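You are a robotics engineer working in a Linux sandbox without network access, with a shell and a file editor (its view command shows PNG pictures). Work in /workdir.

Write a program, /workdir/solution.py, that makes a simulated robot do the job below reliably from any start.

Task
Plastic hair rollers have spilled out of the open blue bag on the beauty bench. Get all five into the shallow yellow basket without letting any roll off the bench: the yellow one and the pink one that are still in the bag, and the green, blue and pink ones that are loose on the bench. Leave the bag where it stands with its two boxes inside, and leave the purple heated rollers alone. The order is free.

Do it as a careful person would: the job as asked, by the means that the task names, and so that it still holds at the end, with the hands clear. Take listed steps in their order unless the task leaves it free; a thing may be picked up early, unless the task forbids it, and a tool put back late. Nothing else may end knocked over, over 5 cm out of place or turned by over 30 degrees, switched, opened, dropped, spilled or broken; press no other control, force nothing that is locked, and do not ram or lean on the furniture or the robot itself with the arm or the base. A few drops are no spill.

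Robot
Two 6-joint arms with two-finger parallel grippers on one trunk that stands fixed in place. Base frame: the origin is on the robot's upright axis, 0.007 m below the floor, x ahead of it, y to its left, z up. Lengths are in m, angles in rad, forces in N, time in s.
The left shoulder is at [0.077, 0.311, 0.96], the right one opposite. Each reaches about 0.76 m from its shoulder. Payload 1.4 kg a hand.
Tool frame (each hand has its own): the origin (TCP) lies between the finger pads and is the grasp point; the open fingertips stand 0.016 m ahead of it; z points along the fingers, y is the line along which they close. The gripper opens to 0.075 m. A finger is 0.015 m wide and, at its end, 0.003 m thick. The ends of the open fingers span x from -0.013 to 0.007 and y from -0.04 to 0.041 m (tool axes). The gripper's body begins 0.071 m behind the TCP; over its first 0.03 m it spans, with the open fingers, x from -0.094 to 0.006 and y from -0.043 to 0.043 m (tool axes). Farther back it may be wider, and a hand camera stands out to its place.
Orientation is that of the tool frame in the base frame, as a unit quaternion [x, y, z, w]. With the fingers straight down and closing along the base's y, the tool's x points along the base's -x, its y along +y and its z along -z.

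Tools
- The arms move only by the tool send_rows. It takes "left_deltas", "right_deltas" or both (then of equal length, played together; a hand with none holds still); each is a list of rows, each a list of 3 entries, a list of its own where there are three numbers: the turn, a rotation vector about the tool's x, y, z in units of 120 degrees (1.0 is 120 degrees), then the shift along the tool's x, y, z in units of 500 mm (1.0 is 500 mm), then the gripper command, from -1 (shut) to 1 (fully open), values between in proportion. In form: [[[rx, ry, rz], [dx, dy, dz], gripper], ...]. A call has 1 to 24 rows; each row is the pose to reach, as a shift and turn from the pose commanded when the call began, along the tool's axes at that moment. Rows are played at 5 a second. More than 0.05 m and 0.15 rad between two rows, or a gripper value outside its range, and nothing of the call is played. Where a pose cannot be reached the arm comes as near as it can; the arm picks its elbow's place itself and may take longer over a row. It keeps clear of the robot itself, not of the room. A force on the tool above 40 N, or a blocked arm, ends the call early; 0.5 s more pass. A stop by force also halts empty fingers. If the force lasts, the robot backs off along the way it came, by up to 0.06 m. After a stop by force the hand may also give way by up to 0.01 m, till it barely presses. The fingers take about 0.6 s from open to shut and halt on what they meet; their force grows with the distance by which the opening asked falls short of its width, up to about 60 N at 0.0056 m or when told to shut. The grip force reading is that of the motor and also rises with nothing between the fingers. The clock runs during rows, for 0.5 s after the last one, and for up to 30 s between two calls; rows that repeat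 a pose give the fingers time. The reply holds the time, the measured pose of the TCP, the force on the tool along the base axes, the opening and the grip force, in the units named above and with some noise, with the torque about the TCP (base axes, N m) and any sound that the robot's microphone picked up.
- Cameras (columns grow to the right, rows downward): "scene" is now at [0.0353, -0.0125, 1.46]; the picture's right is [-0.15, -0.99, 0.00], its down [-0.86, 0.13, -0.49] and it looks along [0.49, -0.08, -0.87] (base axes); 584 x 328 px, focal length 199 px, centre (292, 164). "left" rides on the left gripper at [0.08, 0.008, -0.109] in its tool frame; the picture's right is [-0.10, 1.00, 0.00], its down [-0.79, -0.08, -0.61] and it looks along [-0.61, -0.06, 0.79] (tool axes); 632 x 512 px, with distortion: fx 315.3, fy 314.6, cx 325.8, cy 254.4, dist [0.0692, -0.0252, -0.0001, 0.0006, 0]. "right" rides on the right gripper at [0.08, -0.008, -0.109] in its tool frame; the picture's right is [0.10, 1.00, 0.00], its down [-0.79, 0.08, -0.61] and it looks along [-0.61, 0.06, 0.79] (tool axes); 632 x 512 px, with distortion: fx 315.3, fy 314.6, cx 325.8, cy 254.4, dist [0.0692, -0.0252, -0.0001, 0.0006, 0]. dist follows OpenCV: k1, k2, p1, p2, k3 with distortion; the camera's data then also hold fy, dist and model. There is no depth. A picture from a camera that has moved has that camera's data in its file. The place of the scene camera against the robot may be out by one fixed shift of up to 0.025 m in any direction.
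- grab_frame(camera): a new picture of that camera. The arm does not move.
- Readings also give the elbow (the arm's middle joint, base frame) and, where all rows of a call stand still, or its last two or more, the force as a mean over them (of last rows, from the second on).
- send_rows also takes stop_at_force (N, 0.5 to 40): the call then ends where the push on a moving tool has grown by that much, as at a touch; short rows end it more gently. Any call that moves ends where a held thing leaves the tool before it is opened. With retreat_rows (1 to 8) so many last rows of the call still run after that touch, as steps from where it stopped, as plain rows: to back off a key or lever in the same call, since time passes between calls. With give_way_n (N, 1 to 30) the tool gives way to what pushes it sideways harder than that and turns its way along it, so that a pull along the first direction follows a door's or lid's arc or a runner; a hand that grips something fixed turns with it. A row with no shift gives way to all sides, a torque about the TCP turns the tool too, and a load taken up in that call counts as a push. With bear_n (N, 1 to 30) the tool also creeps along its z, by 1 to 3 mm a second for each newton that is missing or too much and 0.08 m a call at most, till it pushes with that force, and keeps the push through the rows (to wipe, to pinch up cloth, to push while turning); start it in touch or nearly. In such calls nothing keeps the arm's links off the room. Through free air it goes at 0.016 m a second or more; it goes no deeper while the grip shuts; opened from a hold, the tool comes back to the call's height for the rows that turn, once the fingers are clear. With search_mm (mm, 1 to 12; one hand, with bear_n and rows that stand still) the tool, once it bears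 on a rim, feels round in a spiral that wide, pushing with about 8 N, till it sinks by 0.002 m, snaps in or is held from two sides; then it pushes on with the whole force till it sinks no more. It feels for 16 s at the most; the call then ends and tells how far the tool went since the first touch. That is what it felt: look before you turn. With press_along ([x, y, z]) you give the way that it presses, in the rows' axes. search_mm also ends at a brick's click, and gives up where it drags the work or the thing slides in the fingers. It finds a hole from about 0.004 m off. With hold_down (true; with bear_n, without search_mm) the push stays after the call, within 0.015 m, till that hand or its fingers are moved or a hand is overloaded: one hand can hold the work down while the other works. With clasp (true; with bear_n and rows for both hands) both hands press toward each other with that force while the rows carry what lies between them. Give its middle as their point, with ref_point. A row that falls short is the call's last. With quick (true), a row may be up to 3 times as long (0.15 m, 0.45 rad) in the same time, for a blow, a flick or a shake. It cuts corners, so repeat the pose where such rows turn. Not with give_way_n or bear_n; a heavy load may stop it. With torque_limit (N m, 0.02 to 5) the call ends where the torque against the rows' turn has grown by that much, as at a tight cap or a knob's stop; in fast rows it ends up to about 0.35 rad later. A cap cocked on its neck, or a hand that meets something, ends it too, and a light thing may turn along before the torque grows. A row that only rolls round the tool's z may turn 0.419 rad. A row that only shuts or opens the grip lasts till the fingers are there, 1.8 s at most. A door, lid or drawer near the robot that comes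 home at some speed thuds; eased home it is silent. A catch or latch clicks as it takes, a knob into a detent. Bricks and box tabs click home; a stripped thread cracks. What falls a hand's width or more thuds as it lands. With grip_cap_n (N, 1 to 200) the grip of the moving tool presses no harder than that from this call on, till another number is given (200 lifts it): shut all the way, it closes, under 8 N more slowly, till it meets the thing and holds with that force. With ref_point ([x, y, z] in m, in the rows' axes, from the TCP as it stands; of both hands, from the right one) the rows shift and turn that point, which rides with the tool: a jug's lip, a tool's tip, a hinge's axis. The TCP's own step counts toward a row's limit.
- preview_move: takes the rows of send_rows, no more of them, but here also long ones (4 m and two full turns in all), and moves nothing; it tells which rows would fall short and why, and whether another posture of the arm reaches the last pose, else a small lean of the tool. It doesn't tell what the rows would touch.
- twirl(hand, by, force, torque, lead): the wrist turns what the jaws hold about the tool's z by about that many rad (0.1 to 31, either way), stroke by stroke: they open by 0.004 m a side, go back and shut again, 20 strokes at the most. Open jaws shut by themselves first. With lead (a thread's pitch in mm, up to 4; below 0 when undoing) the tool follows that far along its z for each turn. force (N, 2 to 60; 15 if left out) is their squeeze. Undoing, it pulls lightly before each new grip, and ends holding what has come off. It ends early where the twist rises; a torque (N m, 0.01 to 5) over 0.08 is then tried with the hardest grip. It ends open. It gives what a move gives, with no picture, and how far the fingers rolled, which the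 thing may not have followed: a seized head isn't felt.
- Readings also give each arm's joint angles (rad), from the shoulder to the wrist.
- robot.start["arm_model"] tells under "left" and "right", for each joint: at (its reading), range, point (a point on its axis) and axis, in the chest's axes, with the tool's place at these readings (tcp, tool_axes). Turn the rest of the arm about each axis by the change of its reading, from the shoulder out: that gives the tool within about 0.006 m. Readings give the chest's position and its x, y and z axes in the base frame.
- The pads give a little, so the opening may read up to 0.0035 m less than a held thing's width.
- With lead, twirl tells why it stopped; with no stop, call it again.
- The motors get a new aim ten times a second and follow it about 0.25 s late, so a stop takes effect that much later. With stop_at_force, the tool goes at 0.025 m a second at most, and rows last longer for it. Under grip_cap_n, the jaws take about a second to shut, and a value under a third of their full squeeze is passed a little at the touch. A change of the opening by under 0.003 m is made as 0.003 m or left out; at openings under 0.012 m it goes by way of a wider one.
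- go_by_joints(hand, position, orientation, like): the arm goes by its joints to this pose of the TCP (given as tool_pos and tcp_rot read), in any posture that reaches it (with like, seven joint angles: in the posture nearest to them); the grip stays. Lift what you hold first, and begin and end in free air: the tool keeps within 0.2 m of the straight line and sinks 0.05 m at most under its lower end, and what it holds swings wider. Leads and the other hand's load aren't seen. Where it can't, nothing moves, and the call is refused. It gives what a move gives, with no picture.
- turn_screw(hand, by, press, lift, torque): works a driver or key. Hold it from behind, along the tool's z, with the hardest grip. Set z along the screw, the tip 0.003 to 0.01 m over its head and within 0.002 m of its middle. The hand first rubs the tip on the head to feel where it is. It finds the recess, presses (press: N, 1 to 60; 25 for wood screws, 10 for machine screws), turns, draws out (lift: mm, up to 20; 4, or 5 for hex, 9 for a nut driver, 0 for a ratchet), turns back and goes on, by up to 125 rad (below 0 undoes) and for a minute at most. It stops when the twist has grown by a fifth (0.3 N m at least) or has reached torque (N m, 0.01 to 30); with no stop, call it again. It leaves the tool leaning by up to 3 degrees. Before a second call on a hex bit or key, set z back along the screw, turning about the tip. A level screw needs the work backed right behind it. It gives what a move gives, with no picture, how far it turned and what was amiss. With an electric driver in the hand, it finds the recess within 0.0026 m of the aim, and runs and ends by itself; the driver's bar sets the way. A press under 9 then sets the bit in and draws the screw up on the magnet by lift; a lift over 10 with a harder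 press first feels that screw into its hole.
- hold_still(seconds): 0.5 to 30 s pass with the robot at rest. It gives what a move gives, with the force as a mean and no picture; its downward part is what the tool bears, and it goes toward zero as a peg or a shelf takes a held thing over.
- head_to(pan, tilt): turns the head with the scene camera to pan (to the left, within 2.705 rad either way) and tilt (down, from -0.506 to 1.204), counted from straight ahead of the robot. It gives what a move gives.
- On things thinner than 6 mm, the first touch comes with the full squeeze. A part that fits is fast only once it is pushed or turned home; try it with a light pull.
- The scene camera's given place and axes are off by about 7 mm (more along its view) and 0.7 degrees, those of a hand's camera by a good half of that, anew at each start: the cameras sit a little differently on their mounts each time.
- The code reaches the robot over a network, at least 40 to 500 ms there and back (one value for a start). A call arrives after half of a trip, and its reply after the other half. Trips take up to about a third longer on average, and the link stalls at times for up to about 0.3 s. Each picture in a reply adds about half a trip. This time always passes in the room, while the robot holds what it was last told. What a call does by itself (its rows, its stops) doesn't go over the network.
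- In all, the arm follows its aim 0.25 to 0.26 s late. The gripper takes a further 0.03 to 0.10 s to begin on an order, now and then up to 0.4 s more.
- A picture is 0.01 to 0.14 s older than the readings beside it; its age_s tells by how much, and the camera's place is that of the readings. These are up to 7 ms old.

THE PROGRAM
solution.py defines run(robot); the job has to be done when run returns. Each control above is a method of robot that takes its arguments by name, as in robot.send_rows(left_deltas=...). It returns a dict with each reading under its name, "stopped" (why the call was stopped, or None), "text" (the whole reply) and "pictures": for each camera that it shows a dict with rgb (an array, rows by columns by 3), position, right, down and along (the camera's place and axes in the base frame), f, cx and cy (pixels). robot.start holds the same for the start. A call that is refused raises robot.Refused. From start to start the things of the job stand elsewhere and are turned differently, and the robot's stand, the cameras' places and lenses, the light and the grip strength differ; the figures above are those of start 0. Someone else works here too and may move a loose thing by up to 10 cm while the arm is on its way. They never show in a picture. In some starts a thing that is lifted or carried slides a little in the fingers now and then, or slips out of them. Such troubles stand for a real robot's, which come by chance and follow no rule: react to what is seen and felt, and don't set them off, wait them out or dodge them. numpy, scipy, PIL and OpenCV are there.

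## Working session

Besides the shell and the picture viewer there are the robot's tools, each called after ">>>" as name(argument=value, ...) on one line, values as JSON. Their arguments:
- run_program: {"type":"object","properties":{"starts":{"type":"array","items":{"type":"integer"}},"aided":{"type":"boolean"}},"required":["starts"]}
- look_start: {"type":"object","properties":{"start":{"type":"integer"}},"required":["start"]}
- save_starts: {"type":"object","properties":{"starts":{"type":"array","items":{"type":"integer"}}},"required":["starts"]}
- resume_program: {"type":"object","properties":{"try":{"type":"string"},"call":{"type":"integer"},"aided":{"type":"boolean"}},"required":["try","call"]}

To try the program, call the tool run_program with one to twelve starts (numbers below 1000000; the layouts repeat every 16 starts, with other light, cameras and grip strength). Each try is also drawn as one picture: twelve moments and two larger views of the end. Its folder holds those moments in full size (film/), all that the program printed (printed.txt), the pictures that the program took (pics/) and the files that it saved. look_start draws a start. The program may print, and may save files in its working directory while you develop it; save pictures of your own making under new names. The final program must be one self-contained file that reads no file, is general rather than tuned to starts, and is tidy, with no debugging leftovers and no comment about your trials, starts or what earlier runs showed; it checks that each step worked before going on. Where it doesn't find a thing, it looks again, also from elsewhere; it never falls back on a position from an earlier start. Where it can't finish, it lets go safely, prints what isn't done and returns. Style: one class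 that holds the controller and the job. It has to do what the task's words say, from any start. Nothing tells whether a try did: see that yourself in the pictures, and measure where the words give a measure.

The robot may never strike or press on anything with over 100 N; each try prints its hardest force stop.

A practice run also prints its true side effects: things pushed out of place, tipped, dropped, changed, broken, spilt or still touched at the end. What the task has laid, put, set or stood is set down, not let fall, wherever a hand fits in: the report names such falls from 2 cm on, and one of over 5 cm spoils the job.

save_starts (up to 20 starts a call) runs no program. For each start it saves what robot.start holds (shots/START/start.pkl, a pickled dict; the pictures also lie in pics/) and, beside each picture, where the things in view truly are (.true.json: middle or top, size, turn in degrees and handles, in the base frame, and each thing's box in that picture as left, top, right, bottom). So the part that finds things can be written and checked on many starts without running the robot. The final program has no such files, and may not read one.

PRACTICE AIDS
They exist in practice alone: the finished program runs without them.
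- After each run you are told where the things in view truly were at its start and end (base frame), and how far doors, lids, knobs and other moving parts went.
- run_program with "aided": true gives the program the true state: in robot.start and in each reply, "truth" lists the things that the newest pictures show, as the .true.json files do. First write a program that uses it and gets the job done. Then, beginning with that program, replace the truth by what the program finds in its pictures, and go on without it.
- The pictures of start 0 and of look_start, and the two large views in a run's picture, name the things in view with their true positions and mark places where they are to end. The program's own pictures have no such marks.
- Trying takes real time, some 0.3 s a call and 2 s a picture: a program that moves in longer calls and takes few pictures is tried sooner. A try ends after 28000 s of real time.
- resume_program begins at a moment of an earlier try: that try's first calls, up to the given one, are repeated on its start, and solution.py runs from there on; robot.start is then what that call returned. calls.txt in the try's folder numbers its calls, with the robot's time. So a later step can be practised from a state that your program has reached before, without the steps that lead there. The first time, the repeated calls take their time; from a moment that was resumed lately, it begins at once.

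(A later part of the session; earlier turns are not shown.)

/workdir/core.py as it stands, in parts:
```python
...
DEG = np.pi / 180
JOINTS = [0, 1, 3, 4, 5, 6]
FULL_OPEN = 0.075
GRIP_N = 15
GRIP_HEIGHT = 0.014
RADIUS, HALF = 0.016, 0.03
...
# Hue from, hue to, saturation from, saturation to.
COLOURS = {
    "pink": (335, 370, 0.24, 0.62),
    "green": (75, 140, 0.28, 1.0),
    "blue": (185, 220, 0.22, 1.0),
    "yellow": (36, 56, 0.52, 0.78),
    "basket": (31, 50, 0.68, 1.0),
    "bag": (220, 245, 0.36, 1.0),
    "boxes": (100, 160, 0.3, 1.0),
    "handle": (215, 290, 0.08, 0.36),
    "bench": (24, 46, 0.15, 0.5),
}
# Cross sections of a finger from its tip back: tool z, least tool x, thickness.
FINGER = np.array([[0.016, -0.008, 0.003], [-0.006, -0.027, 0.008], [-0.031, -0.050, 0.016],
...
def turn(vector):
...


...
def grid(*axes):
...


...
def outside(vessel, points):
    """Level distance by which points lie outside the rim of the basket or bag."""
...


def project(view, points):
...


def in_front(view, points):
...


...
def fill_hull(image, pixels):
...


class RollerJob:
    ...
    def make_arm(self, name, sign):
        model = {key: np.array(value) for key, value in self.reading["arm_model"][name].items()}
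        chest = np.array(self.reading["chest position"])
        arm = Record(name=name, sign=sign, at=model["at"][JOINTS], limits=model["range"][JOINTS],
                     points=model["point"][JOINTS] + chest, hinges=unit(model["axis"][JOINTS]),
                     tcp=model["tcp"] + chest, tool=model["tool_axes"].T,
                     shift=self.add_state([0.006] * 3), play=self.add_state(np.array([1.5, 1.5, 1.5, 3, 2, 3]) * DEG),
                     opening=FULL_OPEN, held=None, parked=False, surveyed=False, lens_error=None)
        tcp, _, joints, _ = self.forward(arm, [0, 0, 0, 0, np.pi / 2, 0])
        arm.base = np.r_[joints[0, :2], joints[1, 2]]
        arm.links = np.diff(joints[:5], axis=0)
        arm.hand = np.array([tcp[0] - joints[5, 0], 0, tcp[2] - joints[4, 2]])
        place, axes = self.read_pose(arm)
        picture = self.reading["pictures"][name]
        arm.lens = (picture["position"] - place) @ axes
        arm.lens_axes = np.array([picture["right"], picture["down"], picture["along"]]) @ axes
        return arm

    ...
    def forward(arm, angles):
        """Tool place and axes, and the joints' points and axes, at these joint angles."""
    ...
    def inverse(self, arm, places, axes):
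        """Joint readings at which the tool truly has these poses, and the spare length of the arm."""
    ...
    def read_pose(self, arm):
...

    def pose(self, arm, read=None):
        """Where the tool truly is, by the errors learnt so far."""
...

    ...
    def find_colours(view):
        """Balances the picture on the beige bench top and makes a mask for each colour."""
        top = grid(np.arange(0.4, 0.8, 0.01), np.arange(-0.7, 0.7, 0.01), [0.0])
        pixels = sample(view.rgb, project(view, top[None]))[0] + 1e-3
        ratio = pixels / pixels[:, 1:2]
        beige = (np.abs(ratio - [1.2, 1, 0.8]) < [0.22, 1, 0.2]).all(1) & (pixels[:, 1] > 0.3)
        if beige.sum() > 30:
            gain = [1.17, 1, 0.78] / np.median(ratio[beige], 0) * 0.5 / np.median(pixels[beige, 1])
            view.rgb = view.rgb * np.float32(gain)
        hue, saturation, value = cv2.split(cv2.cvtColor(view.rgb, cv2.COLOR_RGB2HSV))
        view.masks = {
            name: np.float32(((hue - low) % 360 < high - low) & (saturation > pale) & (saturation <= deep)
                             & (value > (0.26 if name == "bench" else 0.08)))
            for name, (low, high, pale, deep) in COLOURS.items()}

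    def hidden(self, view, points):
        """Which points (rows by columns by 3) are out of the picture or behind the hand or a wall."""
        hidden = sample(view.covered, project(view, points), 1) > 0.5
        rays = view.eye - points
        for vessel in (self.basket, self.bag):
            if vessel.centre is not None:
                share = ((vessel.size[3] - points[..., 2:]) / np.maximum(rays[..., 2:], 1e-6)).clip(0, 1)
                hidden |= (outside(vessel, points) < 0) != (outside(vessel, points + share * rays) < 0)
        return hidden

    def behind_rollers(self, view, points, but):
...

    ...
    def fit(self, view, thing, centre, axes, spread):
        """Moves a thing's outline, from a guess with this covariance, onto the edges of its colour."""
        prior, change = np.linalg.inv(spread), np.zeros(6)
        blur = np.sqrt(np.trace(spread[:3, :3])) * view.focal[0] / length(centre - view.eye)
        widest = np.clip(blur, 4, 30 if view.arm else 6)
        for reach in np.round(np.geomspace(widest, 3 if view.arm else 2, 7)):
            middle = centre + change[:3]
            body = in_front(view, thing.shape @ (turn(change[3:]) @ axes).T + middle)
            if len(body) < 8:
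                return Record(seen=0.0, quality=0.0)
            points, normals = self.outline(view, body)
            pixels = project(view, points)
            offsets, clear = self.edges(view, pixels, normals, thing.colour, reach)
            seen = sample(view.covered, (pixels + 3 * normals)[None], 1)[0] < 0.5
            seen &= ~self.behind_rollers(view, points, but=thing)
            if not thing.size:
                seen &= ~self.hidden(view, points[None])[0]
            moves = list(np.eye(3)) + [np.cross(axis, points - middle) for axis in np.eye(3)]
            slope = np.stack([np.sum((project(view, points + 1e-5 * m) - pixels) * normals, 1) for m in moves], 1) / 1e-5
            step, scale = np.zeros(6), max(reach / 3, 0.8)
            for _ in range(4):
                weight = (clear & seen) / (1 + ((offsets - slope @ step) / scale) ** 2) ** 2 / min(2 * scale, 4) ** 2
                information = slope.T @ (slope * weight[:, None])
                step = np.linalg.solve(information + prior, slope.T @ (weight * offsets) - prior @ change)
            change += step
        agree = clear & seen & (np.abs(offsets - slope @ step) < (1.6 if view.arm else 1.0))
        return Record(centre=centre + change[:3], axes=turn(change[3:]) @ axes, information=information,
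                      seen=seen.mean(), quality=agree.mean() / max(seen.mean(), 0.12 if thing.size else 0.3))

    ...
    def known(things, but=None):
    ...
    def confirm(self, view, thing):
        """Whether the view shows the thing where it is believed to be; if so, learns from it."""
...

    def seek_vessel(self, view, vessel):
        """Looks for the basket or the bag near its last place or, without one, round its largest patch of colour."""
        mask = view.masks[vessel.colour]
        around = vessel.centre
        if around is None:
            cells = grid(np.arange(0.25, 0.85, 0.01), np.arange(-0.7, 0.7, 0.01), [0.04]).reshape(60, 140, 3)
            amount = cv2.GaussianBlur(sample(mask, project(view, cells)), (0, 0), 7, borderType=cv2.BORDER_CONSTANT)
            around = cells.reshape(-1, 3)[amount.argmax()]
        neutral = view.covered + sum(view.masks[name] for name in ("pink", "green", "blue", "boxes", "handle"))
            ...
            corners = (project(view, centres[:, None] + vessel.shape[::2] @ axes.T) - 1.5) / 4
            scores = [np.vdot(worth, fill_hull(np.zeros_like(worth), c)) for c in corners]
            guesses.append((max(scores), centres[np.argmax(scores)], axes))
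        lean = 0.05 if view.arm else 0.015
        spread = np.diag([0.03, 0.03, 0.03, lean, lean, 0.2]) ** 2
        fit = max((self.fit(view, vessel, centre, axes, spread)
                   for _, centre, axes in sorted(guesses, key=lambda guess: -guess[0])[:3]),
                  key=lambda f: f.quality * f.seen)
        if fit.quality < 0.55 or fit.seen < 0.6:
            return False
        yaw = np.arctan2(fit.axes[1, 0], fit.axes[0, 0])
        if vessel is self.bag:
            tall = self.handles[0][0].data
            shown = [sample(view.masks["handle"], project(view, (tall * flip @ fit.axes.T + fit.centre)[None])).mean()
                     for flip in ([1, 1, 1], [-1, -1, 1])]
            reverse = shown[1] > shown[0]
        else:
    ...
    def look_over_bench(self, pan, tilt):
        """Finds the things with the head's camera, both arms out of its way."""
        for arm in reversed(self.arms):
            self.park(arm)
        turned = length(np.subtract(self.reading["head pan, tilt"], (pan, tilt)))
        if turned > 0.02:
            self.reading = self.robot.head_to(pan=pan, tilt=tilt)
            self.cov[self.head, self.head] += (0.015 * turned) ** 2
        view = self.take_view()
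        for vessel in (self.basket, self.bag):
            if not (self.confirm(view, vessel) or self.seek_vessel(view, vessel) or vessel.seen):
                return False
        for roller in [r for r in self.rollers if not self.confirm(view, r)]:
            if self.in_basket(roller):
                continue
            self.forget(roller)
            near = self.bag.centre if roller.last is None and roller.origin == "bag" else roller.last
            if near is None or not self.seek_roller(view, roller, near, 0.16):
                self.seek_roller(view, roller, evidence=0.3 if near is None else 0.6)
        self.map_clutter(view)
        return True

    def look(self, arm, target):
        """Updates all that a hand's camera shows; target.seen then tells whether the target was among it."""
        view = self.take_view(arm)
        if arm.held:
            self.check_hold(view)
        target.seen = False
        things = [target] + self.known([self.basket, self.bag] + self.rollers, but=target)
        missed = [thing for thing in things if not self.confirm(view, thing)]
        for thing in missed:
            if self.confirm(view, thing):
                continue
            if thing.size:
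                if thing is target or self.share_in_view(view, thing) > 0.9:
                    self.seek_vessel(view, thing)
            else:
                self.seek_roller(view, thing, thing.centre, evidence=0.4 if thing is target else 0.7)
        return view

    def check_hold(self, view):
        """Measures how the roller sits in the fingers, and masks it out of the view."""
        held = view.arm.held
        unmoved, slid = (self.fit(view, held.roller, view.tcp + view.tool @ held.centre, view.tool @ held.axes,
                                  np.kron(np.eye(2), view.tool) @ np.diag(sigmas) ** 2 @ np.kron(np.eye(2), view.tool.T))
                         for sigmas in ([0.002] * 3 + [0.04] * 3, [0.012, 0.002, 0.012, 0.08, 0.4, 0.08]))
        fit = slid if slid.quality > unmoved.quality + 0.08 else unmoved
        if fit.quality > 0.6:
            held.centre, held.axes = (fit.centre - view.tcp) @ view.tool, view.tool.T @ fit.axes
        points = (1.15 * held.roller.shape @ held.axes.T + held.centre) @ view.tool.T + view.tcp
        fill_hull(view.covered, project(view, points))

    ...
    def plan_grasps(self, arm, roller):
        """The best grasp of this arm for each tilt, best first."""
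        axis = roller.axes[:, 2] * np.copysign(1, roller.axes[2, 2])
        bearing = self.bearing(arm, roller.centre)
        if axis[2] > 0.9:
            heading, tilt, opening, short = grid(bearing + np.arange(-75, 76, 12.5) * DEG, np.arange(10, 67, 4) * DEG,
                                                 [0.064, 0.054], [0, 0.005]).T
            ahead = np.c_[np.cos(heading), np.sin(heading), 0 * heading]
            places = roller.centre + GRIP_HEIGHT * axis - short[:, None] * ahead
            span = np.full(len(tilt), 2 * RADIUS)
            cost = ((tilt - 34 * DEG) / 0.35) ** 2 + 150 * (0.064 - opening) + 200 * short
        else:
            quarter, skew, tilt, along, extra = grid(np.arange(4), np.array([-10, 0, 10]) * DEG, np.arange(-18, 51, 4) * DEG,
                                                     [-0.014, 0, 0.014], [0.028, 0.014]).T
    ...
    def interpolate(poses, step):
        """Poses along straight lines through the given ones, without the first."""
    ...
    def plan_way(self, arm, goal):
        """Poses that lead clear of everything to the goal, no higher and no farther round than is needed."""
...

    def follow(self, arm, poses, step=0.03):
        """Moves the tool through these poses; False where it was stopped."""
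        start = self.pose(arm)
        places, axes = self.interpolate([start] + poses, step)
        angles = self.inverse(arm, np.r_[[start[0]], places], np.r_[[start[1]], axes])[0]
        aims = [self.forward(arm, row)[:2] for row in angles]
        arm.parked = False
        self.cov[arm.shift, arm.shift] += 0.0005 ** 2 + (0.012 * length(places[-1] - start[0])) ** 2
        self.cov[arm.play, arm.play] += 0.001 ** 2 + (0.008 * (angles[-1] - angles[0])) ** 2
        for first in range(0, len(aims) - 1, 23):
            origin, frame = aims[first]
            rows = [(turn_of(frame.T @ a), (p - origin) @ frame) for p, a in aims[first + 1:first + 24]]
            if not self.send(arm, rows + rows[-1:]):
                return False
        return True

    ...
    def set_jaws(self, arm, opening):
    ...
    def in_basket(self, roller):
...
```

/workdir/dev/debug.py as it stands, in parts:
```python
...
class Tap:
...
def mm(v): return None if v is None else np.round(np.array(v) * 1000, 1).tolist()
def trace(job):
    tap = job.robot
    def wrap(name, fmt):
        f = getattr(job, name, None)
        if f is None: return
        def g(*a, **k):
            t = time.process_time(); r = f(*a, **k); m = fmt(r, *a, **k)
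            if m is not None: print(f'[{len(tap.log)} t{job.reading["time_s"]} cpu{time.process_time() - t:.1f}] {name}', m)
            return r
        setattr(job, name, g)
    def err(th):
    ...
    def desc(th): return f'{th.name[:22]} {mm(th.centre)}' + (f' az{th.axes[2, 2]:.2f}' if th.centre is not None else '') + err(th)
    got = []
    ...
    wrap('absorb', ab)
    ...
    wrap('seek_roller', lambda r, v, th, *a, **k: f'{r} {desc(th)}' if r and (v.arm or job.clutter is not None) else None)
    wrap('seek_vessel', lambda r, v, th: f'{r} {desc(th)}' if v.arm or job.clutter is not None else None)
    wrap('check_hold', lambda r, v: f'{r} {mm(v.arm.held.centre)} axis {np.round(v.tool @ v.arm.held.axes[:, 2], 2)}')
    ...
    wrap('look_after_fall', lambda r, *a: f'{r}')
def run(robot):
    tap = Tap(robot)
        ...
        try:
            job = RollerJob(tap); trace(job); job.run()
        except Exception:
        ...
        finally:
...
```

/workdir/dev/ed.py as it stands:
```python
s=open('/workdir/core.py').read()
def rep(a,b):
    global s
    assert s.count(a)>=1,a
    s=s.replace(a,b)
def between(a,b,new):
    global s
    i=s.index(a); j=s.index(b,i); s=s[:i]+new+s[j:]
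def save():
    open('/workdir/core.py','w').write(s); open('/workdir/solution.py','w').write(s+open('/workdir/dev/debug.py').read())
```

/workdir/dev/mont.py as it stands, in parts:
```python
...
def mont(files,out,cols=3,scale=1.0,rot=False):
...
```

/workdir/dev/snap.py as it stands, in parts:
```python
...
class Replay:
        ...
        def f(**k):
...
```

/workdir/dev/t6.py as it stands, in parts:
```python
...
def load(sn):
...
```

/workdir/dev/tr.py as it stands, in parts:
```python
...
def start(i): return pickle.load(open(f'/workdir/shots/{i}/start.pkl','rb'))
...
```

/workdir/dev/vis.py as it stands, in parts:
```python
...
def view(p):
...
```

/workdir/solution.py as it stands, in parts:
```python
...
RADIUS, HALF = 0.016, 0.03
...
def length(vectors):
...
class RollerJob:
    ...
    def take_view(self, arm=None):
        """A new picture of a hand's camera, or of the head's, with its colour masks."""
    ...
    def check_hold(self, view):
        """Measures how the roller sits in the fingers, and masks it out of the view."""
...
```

View /workdir/dev/a.png

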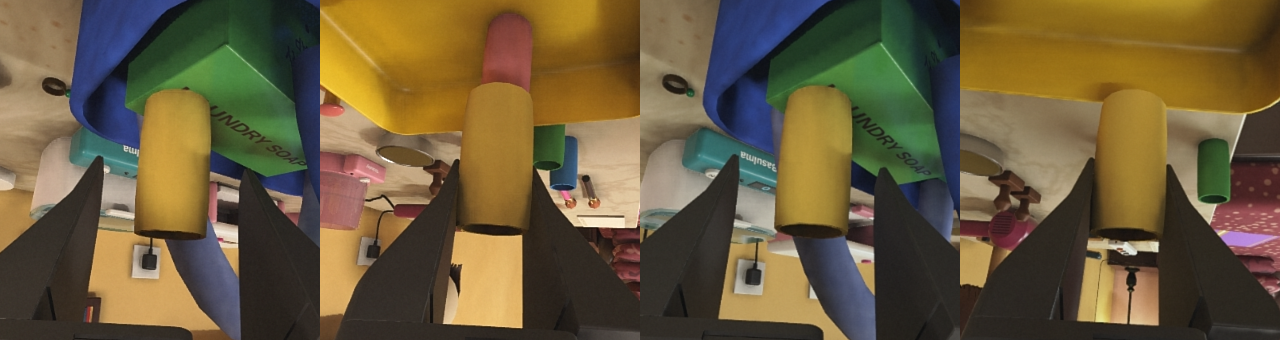

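```bash
cd /workdir && cat > dev/fr.py <<'E'
import sys,pickle,glob; sys.path.insert(0,'.')
from core import *
R=[]
for d in sorted(glob.glob('runs/007_*')):
    st,log=pickle.load(open(d+'/log.pkl','rb')); j=RollerJob(Record(start=st)); j.state[0]=0
    for arm in j.arms:
        j.reading=st; p,a=j.read_pose(arm); q0=j.inverse(arm,p[None],a[None])[0][0]; c0=q0; rows=[]
        for n,k,o in log:
            if n!='send_rows' or arm.name+'_deltas' not in k: continue
            r=k[arm.name+'_deltas'][-1]; p=p+a@np.array(r[1])*.5; a=a@turn(np.array(r[0])*120*DEG)
            j.reading=o; c=j.inverse(arm,p[None],a[None])[0][0]; P,A=j.read_pose(arm); q=j.inverse(arm,P[None],A[None])[0][0]
            rows.append(np.r_[c-q,q-q0,c-c0,q]); q0,c0=q,c
        rows=np.array(rows); R.append(rows)
        print(d[9:],arm.name[0],' '.join(f'{np.median(rows[rows[:,6+i]>0.01,i])*1e3:4.0f}/{np.median(rows[rows[:,6+i]<-0.01,i])*1e3:4.0f}' for i in range(6)))
pickle.dump(R,open('/tmp/fr.pkl','wb'))
np.set_printoptions(linewidth=200,suppress=True)
for r in R[2][14:44]: print(np.round(r[[0,1,2,3]]*1e3).astype(int),np.round(r[6:10]*1e3).astype(int),np.round(r[12:16]*1e3).astype(int))
E
python3 dev/fr.py
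```

```text
start101 l    3/  -3   10/  -9   -4/ -14    7/  -4    4/  -5    5/  -3
start101 r    3/  -5   10/   7    5/  -7   -0/  -6    2/  -7    1/  -1
start102 l    4/  -4   13/ -10    6/ -10    8/  -6    7/  -4    5/  -6
start102 r    2/  -4   19/   2   -7/ -15    9/  -2    3/  -4    4/  -7
start104 l    4/   1   12/ -13    2/  -9    6/  -4    6/  -2    4/  -4
start104 r    1/   0   12/  -4    7/ -12    3/  -9    0/  -3    1/  -2
start105 l    2/  -2   14/ -10   -3/ -12    6/  -2    2/  -6    4/  -3
start105 r    4/  -2   10/   1    2/  -7    5/  -5    5/  -5    3/  -1
start106 l    3/  -2   14/ -12    4/ -11    9/  -4    2/  -3    1/  -2
start106 r    2/  -2   12/   4    8/ -11    5/  -9    6/  -4    1/  -2
start107 l    2/  -0    8/  -2   -1/  -9    5/  -6    4/  -5    5/  -6
start107 r    4/  -3   13/  -4   -1/  -8    2/  -1    3/  -3    1/  -3
start108 l    2/  -3   11/ -10    7/  -8    5/  -8    1/  -5    2/  -5
start108 r    3/  -2   10/  -1    4/ -11    4/  -6    5/  -3    1/   1
start109 l   -0/  -3   10/  -7    1/  -7    6/  -1    2/  -5    3/  -3
start109 r    3/  -1   12/   7    0/  -9    3/  -4    6/  -2    3/  -4
start110 l    1/  -2   11/ -12    2/ -10    7/  -6    6/  -3    5/  -1
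start110 r    0/  -4   10/  -2    5/  -7   10/  -9    1/  -8    0/  -5
start111 l   -1/   0   11/ -11    2/  -8    4/  -5    4/  -5    3/  -5
start111 r    2/  -4   13/ -10    1/  -9    5/  -3    6/  -3    2/  -1
start112 l    6/  -4    9/  -3    5/  -8    6/  -7    4/  -7    4/  -6
start112 r    1/   0   11/   4   -0/ -12    1/  -7    3/  -5   -5/  -5
start98 l    1/  -3   13/ -12   -2/  -7    5/  -1    0/  -4   -1/  -4
start98 r    1/  -2   15/  -9   -1/ -13    5/  -2    5/  -6    3/  -5
[ 1 -9  6 -7] [ 0 -1  3  4] [0 0 0 0]
[  2 -10  -9  11] [  -2  -35 -221  253] [  -1  -36 -236  271]
[ -4 -24  18 -14] [-485 -447  847 -547] [-490 -461  875 -572]
[ -2   9  -5 -14] [  -8  201  -59 -161] [  -6  234  -83 -161]
[ -2  11 -10  -2] [  2  29 -18 -11] [  2  31 -23   1]
[  0  13 -11   8] [-1  1 -2  1] [ 0  3 -3 11]
[-2 11 -6  4] [ 3  3 -7 13] [ 1  1 -1  9]
[-1 11 -7  6] [-2  0  2 -2] [0 0 0 0]
[  0 -18 -15  10] [ -1 -16 -27  75] [  0 -45 -34  79]
[  4  25 -26  14] [ 274  268 -842  601] [ 278  311 -853  605]
[ 2 15  0 -3] [  12   74  191 -239] [  10   64  218 -257]
[  2  11  12 -10] [ -1   7  22 -31] [ -2   3  34 -38]
[ 1 12 10 -8] [ 0  0  2 -2] [0 0 0 0]
[  2  -5 -17  10] [  -3  -19 -205  251] [  -1  -35 -233  270]
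[ -3 -10   5 -11] [-195 -491  880 -490] [-199 -496  903 -511]
[  5   9   2 -17] [  37  221 -100 -143] [  45  240 -104 -149]
[  4   8   5 -11] [  9  18  -5 -14] [ 7 18 -2 -8]
[3 0 6 2] [  4   0  11 -10] [ 3 -7 13  3]
[ 2 -7 -1 15] [-1 -1  9  1] [-1 -8  1 13]
[  3 -13  -9   3] [-1  0  0 24] [ 0 -7 -8 13]
[ -4 -14   7   3] [ -43 -247   95  124] [ -49 -248  112  124]
[ -5 -14  10   4] [-5  0 11  1] [-7  0 14  2]
[  4  13 -11  -8] [  38  214  -90 -127] [  46  241 -112 -139]
[  2  13 -11  -9] [  9  29 -27  -6] [  7  29 -27  -7]
[ 2  7  0 -2] [  0   7 -11  -7] [0 0 0 0]
[  1 -22  -1   1] [  1 -14 -32  73] [  0 -43 -33  76]
[  0  10 -13  13] [ 157    4 -361  471] [ 156   36 -374  483]
[ 2 18  2 -7] [   2   93  125 -193] [   3  101  140 -214]
[ 3 18 -2  0] [  0  11  15 -26] [  1  10  12 -19]
[ 2 18 -1  1] [  1  11   8 -18] [  1  11   9 -17]
```

```bash
cd /workdir && python3 - <<'E'
import pickle,numpy as np,warnings; warnings.simplefilter('ignore')
R=pickle.load(open('/tmp/fr.pkl','rb')); D=[];X=[]
for r in R:
    r=r[np.abs(r[:,6])<0.06]; d=[]
    for i in range(6):
        a,b=r[r[:,6+i]>0.004,i],r[r[:,6+i]<-0.004,i]; d.append((np.median(a)-np.median(b))/2e-3)
    D.append(d); m=np.abs(r[:,7])>0.004; X+=list(zip(r[m,19],r[m,1]*np.sign(r[m,7])*1e3))
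print(np.round(np.nanpercentile(D,[0,10,50,90,100],axis=0),1))
X=np.array(X)
for lo in np.arange(0,1.4,0.2): m=(X[:,0]>lo)&(X[:,0]<lo+.2); print(round(lo,1),m.sum(),np.round(np.percentile(X[m,1],[10,50,90]),1) if m.any() else '')
E
```

```text
[[ 0.9  9.2  2.8  0.3  0.3  0.1]
 [ 2.1  9.8  4.2  2.2  2.4  1.2]
 [ 3.  12.7  5.5  4.6  4.1  4.1]
 [ 4.7 14.3  8.2  8.4  6.   6.3]
 [ 4.9 15.8 10.8 11.1  6.6  6.4]]
0.0 21 [ 6.2 10.  13.9]
0.2 65 [ 6.5 10.4 13.4]
0.4 68 [ 7.8 11.7 14.8]
0.6 95 [ 8.5 12.8 17.8]
0.8 70 [ 9.5 13.8 19.1]
1.0 22 [-3.4 10.  20.6]
1.2 0 
```

```bash
cd /workdir && rm -f runs/006_*/log.pkl && sed -i 's/Pool(4)/Pool(2)/' dev/snap.py && OMP_NUM_THREADS=1 python3 dev/snap.py runs/007_start98/solution.py 'runs/007_*' | grep -v All | tr '\n' ';' ; cat > dev/t8.py <<'E'
import sys; sys.path.insert(0,'dev')
from t6 import *
import copy
rng=np.random.default_rng(0); A={}
for d in sorted(glob.glob('runs/007_*')):
    for sn in pickle.load(open(d+'/snaps.pkl','rb')):
        j,arm=load(sn)
        if arm and arm.held:
            v=j.take_view(arm); cov=v.covered.copy(); h=arm.held; c0,a0=h.centre,h.axes; f0=j.fit; fs=[]
            j.fit=lambda *a:(fs.append(f0(*a)),fs[-1])[1]
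            def foot(c,a): return c+a[:,2]*HALF*np.sign(a[2,2]+a[0,2])
            for kind in ('none','slide','turn'):
                v.covered=cov.copy(); fs.clear(); h.centre,h.axes=c0,a0
                if kind=='slide': t=rng.uniform(0,6.28); h.centre=c0+0.009*np.array([np.cos(t),0,np.sin(t)])
                if kind=='turn': R=turn([0,rng.choice([-1,1])*0.35,0]); h.centre,h.axes=R@c0,R@a0
                j.check_hold(v)
                A.setdefault((h.roller.colour=='yellow',kind),[]).append((fs[0].quality,max(f.quality for f in fs[1:])-fs[0].quality,length(foot(h.centre,h.axes)-foot(c0,a0))*1e3,np.degrees(np.arccos(min(1,abs(h.axes[:,2]@a0[:,2]))))))
for k,v in sorted(A.items()): print(k,len(v),np.round(np.percentile(v,[0,25,50,75,100],axis=0).T,2).tolist())
E
python3 dev/t8.py
```

```text
runs/007_start104 90 90 24;runs/007_start105 88 88 24;runs/007_start106 86 86 24;runs/007_start107 88 88 24;runs/007_start110 95 95 25;runs/007_start111 89 89 25;runs/007_start101 91 91 26;runs/007_start102 114 114 28;runs/007_start108 83 83 24;runs/007_start109 82 82 24;runs/007_start112 88 88 24;runs/007_start98 91 91 25;(False, 'none') 48 [[0.55, 0.8, 0.85, 0.93, 1.0], [-0.09, -0.01, 0.01, 0.03, 0.13], [0.0, 0.54, 0.8, 1.13, 3.43], [0.0, 0.35, 0.48, 0.64, 4.72]]
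(False, 'slide') 48 [[0.18, 0.24, 0.38, 0.47, 0.75], [0.1, 0.37, 0.48, 0.57, 0.79], [0.51, 1.41, 2.62, 3.62, 11.46], [0.0, 4.47, 6.76, 8.41, 27.61]]
(False, 'turn') 48 [[0.15, 0.25, 0.34, 0.39, 0.79], [0.2, 0.45, 0.54, 0.59, 0.79], [0.29, 1.35, 2.19, 3.27, 17.4], [0.62, 4.35, 6.29, 8.57, 24.71]]
(True, 'none') 13 [[0.5, 0.59, 0.71, 0.73, 0.77], [-0.01, 0.0, 0.04, 0.06, 0.23], [0.0, 0.61, 0.71, 1.99, 14.31], [0.0, 0.39, 0.49, 0.9, 15.03]]
(True, 'slide') 13 [[0.17, 0.23, 0.32, 0.4, 0.62], [-0.05, 0.18, 0.37, 0.45, 0.58], [2.32, 3.91, 8.73, 9.0, 13.33], [0.0, 0.29, 7.41, 21.25, 26.11]]
(True, 'turn') 13 [[0.1, 0.2, 0.25, 0.35, 0.39], [0.27, 0.38, 0.45, 0.49, 0.62], [0.44, 0.95, 8.14, 9.98, 13.86], [1.01, 5.24, 12.19, 24.01, 26.98]]
```

```bash
cd /workdir && cat > dev/t9.py <<'E'
import sys; sys.path.insert(0,'dev')
from t6 import *
ims=[]
for d in sorted(glob.glob('runs/007_*')):
    S=pickle.load(open(d+'/snaps.pkl','rb')); o=''
    for i,sn in enumerate(S):
        j,arm=load(sn)
        if arm and arm.held and arm.held.roller.colour=='yellow': k=i
    for i in (k,k+1):
        j,arm=load(S[i]); v=j.take_view(arm); r=j.rollers[1]
        if arm.held: r.centre=v.tcp+v.tool@arm.held.centre; r.axes=v.tool@arm.held.axes
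        hsv=cv2.cvtColor(v.rgb,cv2.COLOR_RGB2HSV)
        A=lambda t,s: fill_hull(np.zeros_like(v.covered),project(v,in_front(v,s*t.shape@t.axes.T+t.centre)))*(1-v.covered)>0
        a=A(r,.75); b=A(j.basket,.9)&~A(r,1.3)&(v.masks['basket']+v.masks['yellow']>0)
        o+=f' | roller S {np.round(np.percentile(hsv[a,1],[5,50,95]),2)} basket {np.round(np.percentile(hsv[b,1],[5,50]),2)}'
        im=v.rgb.clip(0,1).copy(); im[v.masks['yellow']>0]*=[.4,1,2.5]; ims.append((im.clip(0,1)[:380,100:540]*255).astype(np.uint8))
    print(d[9:],o)
mont(ims[:16],'dev/a.png',8,0.42)
E
python3 dev/t9.py
```

```text
start101  | roller S [0.69 0.71 0.73] basket [0.78 0.82] | roller S [0.45 0.67 0.72] basket [0.76 0.81]
start102  | roller S [0.65 0.68 0.69] basket [0.76 0.84] | roller S [0.66 0.72 0.74] basket [0.8  0.85]
start104  | roller S [0.68 0.7  0.71] basket [0.73 0.82] | roller S [0.6  0.71 0.75] basket [0.72 0.81]
start105  | roller S [0.64 0.66 0.67] basket [0.77 0.83] | roller S [0.64 0.68 0.71] basket [0.75 0.82]
start106  | roller S [0.64 0.69 0.7 ] basket [0.82 0.86] | roller S [0.64 0.72 0.76] basket [0.8  0.85]
start107  | roller S [0.69 0.71 0.73] basket [0.76 0.82] | roller S [0.64 0.74 0.77] basket [0.77 0.83]
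start108  | roller S [0.67 0.7  0.72] basket [0.77 0.84] | roller S [0.4  0.66 0.72] basket [0.75 0.84]
start109  | roller S [0.6  0.66 0.68] basket [0.73 0.8 ] | roller S [0.6  0.71 0.74] basket [0.73 0.81]
start110  | roller S [0.67 0.7  0.72] basket [0.76 0.82] | roller S [0.63 0.69 0.8 ] basket [0.76 0.8 ]
start111  | roller S [0.68 0.7  0.71] basket [0.77 0.82] | roller S [0.61 0.72 0.74] basket [0.76 0.82]
start112  | roller S [0.63 0.69 0.71] basket [0.78 0.85] | roller S [0.62 0.69 0.74] basket [0.75 0.83]
start98  | roller S [0.67 0.69 0.71] basket [0.8  0.84] | roller S [0.4  0.45 0.7 ] basket [0.76 0.81]
```

View /workdir/dev/a.png

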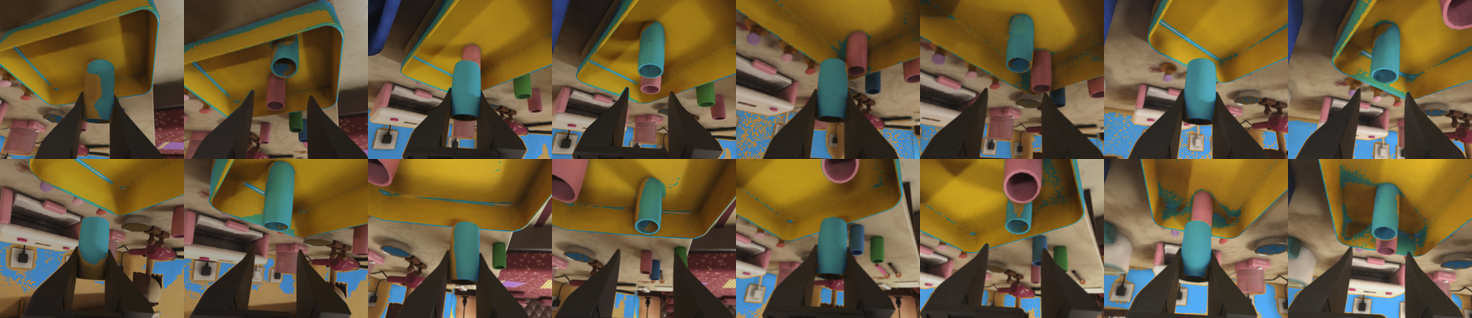

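```bash
cd /workdir && python3 - <<'E'
import sys; sys.path.insert(0,'dev')
from ed import *
between('COLOURS = {','# Cross sections','''COLOURS = {
    "pink": [(335, 370, 0.24, 0.62)],
    "green": [(75, 140, 0.28, 1.0)],
    "blue": [(185, 220, 0.22, 1.0)],
    "yellow": [(36, 56, 0.52, 0.775), (31, 36, 0.63, 0.76)],
    "basket": [(31, 50, 0.68, 1.0)],
    "bag": [(220, 245, 0.36, 1.0)],
    "boxes": [(100, 160, 0.3, 1.0)],
    "handle": [(215, 290, 0.08, 0.36)],
    "bench": [(24, 46, 0.15, 0.5)],
}
''')
between('        view.masks = {','    def hidden','''        view.masks = {}
        for name, ranges in COLOURS.items():
            within = np.any([((hue - low) % 360 < high - low) & (saturation > pale) & (saturation <= deep)
                             for low, high, pale, deep in ranges], 0)
            view.masks[name] = np.float32(within & (value > (0.26 if name == "bench" else 0.08)))

''')
rep('def hidden(self, view, points):','def hidden(self, view, points, but=None):')
between('''        for vessel in (self.basket, self.bag):
            if vessel.centre is not None:''','        return hidden','''        for vessel in self.known([self.basket, self.bag], but):
            share = ((vessel.size[3] - points[..., 2:]) / np.maximum(rays[..., 2:], 1e-6)).clip(0, 1)
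            inside = np.array([outside(vessel, points + part * share * rays) < 0 for part in (0, 0.5, 1)])
            hidden |= inside.any(0) & ~inside.all(0)
''')
rep('''            seen &= ~self.behind_rollers(view, points, but=thing)
            if not thing.size:
                seen &= ~self.hidden(view, points[None])[0]
''','''            seen &= ~(self.behind_rollers(view, points, thing) | self.hidden(view, points[None], thing)[0])
''')
rep('[0.012, 0.002, 0.012, 0.08, 0.4, 0.08]','[0.01, 0.0015, 0.01, 0.04, 0.35, 0.04]')
rep('unmoved.quality + 0.08','unmoved.quality + 0.2')
rep('def seek_vessel(self, view, vessel):','def seek_vessel(self, view, vessel, quality):')
rep('if fit.quality < 0.55 or fit.seen < 0.6:','if fit.quality < quality or fit.seen < 0.6:')
rep('''            if not (self.confirm(view, vessel) or self.seek_vessel(view, vessel) or vessel.seen):
                return False
''','''            if not self.confirm(view, vessel):
                self.seek_vessel(view, vessel, 0.7 if vessel.seen else 0.55)
            if not vessel.seen:
                return False
''')
rep('self.seek_vessel(view, thing)','self.seek_vessel(view, thing, 0.6 if thing is target else 0.72)')
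rep('JOINTS = [0, 1, 3, 4, 5, 6]\n','JOINTS = [0, 1, 3, 4, 5, 6]\n# How far friction makes each joint trail its command.\nTRAIL = np.array([0.002, 0.011, 0.006, 0.005, 0.002, 0.002])\n')
rep('opening=FULL_OPEN, held=None,','lead=np.zeros(6), opening=FULL_OPEN, held=None,')
rep('def follow(self, arm, poses, step=0.03):\n        """Moves the tool through these poses; False','def follow(self, arm, poses, step=0.025):\n        """Moves the tool through these poses, leading each joint by what it trails; False')
rep('''        aims = [self.forward(arm, row)[:2] for row in angles]
''','''        aims = []
        for row, change in zip(angles, np.diff(angles, axis=0, prepend=angles[:1])):
            arm.lead = np.clip(arm.lead + 4 * change, -TRAIL, TRAIL)
            aims.append(self.forward(arm, row + arm.lead)[:2])
''')
between('            heading, tilt, opening, short = grid','        else:\n            quarter','''            heading, tilt, opening, deep, high = grid(bearing + np.arange(-72, 73, 12) * DEG, np.arange(10, 67, 4) * DEG,
                                                      [0.064, 0.054], [0.002, -0.004], [0, 0.006]).T
            ahead = np.c_[np.cos(heading), np.sin(heading), 0 * heading]
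            places = roller.centre + np.outer(GRIP_HEIGHT + high, axis) + deep[:, None] * ahead
            span = np.full(len(tilt), 2 * RADIUS)
            cost = ((tilt - 34 * DEG) / 0.35) ** 2 + 150 * (0.064 - opening) - 250 * deep + 400 * high
''')
save()
d=open('dev/debug.py').read()
d=d.replace("wrap('seek_vessel', lambda r, v, th: f'{r} {desc(th)}' if v.arm or job.clutter is not None else None)","wrap('seek_vessel', lambda r, v, th, q: f'{r} {desc(th)}' if r and (v.arm or job.clutter is not None) else None)")
d=d.replace("def run(robot):","""def inject(job, tap):
    # practice only: drop rollers on the way and falsify what is believed
    rng = np.random.default_rng(int(abs(sum(tap.start['left_tool_pos']) * 1e4)))
    travel, pick, deliver = job.travel, job.pick, job.deliver
    drops = set(rng.choice(5, 2, replace=False).tolist()); moves = {int(rng.integers(2, 5))}; baskets = {int(rng.integers(0, 5))}
    def which(r): return [x is r for x in job.rollers].index(True)
    def shift(): a = rng.uniform(0, 6.28); return rng.uniform(0.03, 0.1) * np.array([np.cos(a), np.sin(a), 0])
    def travel2(arm, place, axes):
        if arm.held and which(arm.held.roller) in drops:
            way = job.plan_way(arm, (place, axes))
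            if way:
                drops.discard(which(arm.held.roller))
                P, A = job.interpolate([job.pose(arm)] + way, 0.02); k = int(rng.uniform(0.05, 0.85) * len(P)) + 1
                job.follow(arm, list(zip(P[:k], A[:k]))); print('FAULT drop', arm.held.roller.name, mm(P[k - 1]))
                job.set_jaws(arm, arm.held.span + 0.004)
                if rng.random() < 0.5: job.set_jaws(arm, arm.held.span + 0.012)
                job.follow(arm, list(zip(P[k:k + 2], A[k:k + 2])) or [job.pose(arm)]); job.set_jaws(arm, 0)
                return False
        return travel(arm, place, axes)
    def pick2(g):
        if which(g.roller) in moves:
            moves.clear(); s = shift(); s[1] = abs(s[1]); s[0] = -abs(s[0]); print('FAULT move', g.roller.name, mm(s)); g.roller.centre = g.roller.centre + s
        return pick(g)
    def deliver2(arm):
        if arm.held and which(arm.held.roller) in baskets:
            baskets.clear(); s = shift(); print('FAULT basket', mm(s))
            for t in [r for r in job.rollers if job.in_basket(r)] + [job.basket]: t.centre = t.centre + s
        return deliver(arm)
    job.travel, job.pick, job.deliver = travel2, pick2, deliver2
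def run(robot):""").replace("trace(job); job.run()","trace(job)\n            if robot.start.get('truth'): inject(job, tap)\n            job.run()")
open('dev/debug.py','w').write(d)
save()
E
python3 dev/t8.py | grep True; sed -i 's/006_/00[67]_/' dev/t7.py; python3 dev/t7.py
```

```text
(True, 'none') 13 [[0.56, 0.7, 0.73, 0.76, 0.93], [-0.02, -0.01, 0.0, 0.04, 0.35], [0.27, 0.59, 0.74, 1.04, 10.31], [0.18, 0.36, 0.47, 0.5, 5.86]]
(True, 'slide') 13 [[0.17, 0.32, 0.4, 0.43, 0.62], [-0.02, 0.21, 0.34, 0.49, 0.7], [1.22, 2.31, 8.43, 9.75, 11.03], [0.0, 0.69, 6.5, 22.51, 23.73]]
(True, 'turn') 13 [[0.13, 0.2, 0.23, 0.33, 0.38], [0.4, 0.41, 0.46, 0.57, 0.62], [0.37, 1.34, 8.75, 10.36, 12.33], [0.87, 2.61, 6.91, 23.64, 25.84]]
start0 pr t38/38 g13 s12 1.5s | yr t38/38 g16 s12 1.1s | gl t34/34 g28 s12 0.8s | bl t38/38 g28 s10 1.1s | pl t62/62 g9 s13 0.3s
start1 pl t34/34 g15 s16 2.9s | yr t34/34 g17 s14 1.9s | gl t42/42 g15 s14 1.9s | bl t34/34 g26 s14 1.4s | pl t34/34 g24 s16 1.2s
start13 pr t50/50 g11 s6 0.9s | yr t50/50 g16 s7 0.9s | gl t34/34 g21 s15 1.0s | bl t46/46 g12 s10 1.2s | pl t58/58 g14 s11 0.7s
start2 pr t38/38 g16 s5 2.1s | yr t34/34 g18 s13 1.6s | gl t34/34 g28 s15 1.5s | pl t38/38 g17 s13 1.1s | bl t38/38 g28 s13 1.2s
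start4 pr t42/42 g13 s13 2.8s | yr t38/38 g16 s16 2.2s | gl t34/34 g16 s14 2.0s | bl t34/34 g28 s17 1.4s | pl t30/30 g28 s14 1.7s
start5 pr t38/38 g14 s17 1.2s | yr t42/42 g14 s10 1.1s | bl t34/34 g16 s14 0.9s | gl t38/44 g18 s5 0.8s | pl t42/42 g28 s11 0.4s
start7 pr t34/34 g16 s11 2.7s | yr t38/38 g16 s15 1.9s | bl t34/34 g28 s15 1.5s | gl t42/42 g15 s15 0.9s | pl t34/34 g28 s15 0.6s
start8 pr t46/52 g14 s19 0.3s | yr t42/42 g18 s11 0.3s | gl t38/44 g21 s11 0.6s | pl t50/50 g13 s9 0.6s | bl t46/46 g16 s9 0.3s
start101 pr t34/34 g15 s15 2.4s | yr t34/34 g19 s13 1.7s | bl t34/34 g19 s12 1.4s | gl t34/34 g22 s13 1.1s | pl t34/34 g28 s14 0.6s
start102 pr t38/44 g15 s11 0.7s | yr t42/42 g17 s10 0.4s | bl t34/34 g22 s17 0.8s | pl t38/38 g28 s3 0.7s | gl t30/30 g15 s4 0.7s
start104 pr t42/48 g13 s11 2.5s | yr t34/34 g16 s21 1.6s | gl t34/34 g19 s15 1.2s | pl t34/34 g16 s14 0.9s | bl t26/26 g15 s14 0.6s
start105 pr t38/38 g13 s16 1.7s | yr t38/38 g16 s12 1.3s | gl t34/34 g24 s15 1.8s | bl t34/34 g25 s13 0.9s | pl t34/34 g28 s12 0.5s
start106 pr t46/52 g14 s6 1.5s | yr t34/34 g16 s6 1.0s | bl t34/34 g28 s15 1.4s | gl t38/38 g24 s14 0.9s | pl t38/38 g28 s12 0.6s
start107 pr t38/38 g16 s10 3.1s | yr t34/34 g16 s16 1.9s | gl t34/34 g28 s15 1.4s | bl t34/34 g14 s16 1.0s | pl t42/42 g17 s12 1.6s
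start108 pr t38/38 g15 s16 2.3s | yr t38/38 g15 s15 1.6s | gl t38/38 g15 s13 1.2s | bl t34/34 g28 s18 1.0s | pl t34/34 g28 s13 1.0s
start109 pr t34/34 g16 s11 3.8s | yr t38/38 g16 s14 2.7s | gl t34/34 g28 s15 2.2s | bl t42/36 g14 s11 2.0s | pl t34/34 g28 s15 1.0s
start110 pr t38/38 g15 s28 2.3s | yr t34/34 g18 s16 1.7s | bl t34/34 g28 s13 1.3s | gl t38/38 g14 s12 1.3s | pl t34/34 g28 s18 0.6s
start111 pr t46/46 g12 s11 3.7s | yr t34/34 g17 s12 2.2s | gl t34/34 g17 s16 2.0s | bl t34/34 g28 s18 1.1s | pl t30/30 g28 s12 1.8s
start112 pl t34/34 g13 s13 3.2s | yr t38/38 g14 s15 1.7s | gl t34/34 g28 s13 1.1s | bl t34/34 g28 s14 0.9s | pl t30/30 g14 s16 0.8s
start98 pr t34/34 g14 s16 2.3s | yr t34/34 g17 s17 1.8s | gl t34/34 g28 s14 1.5s | pl t34/34 g15 s12 1.0s | bl t34/34 g28 s13 0.6s
```

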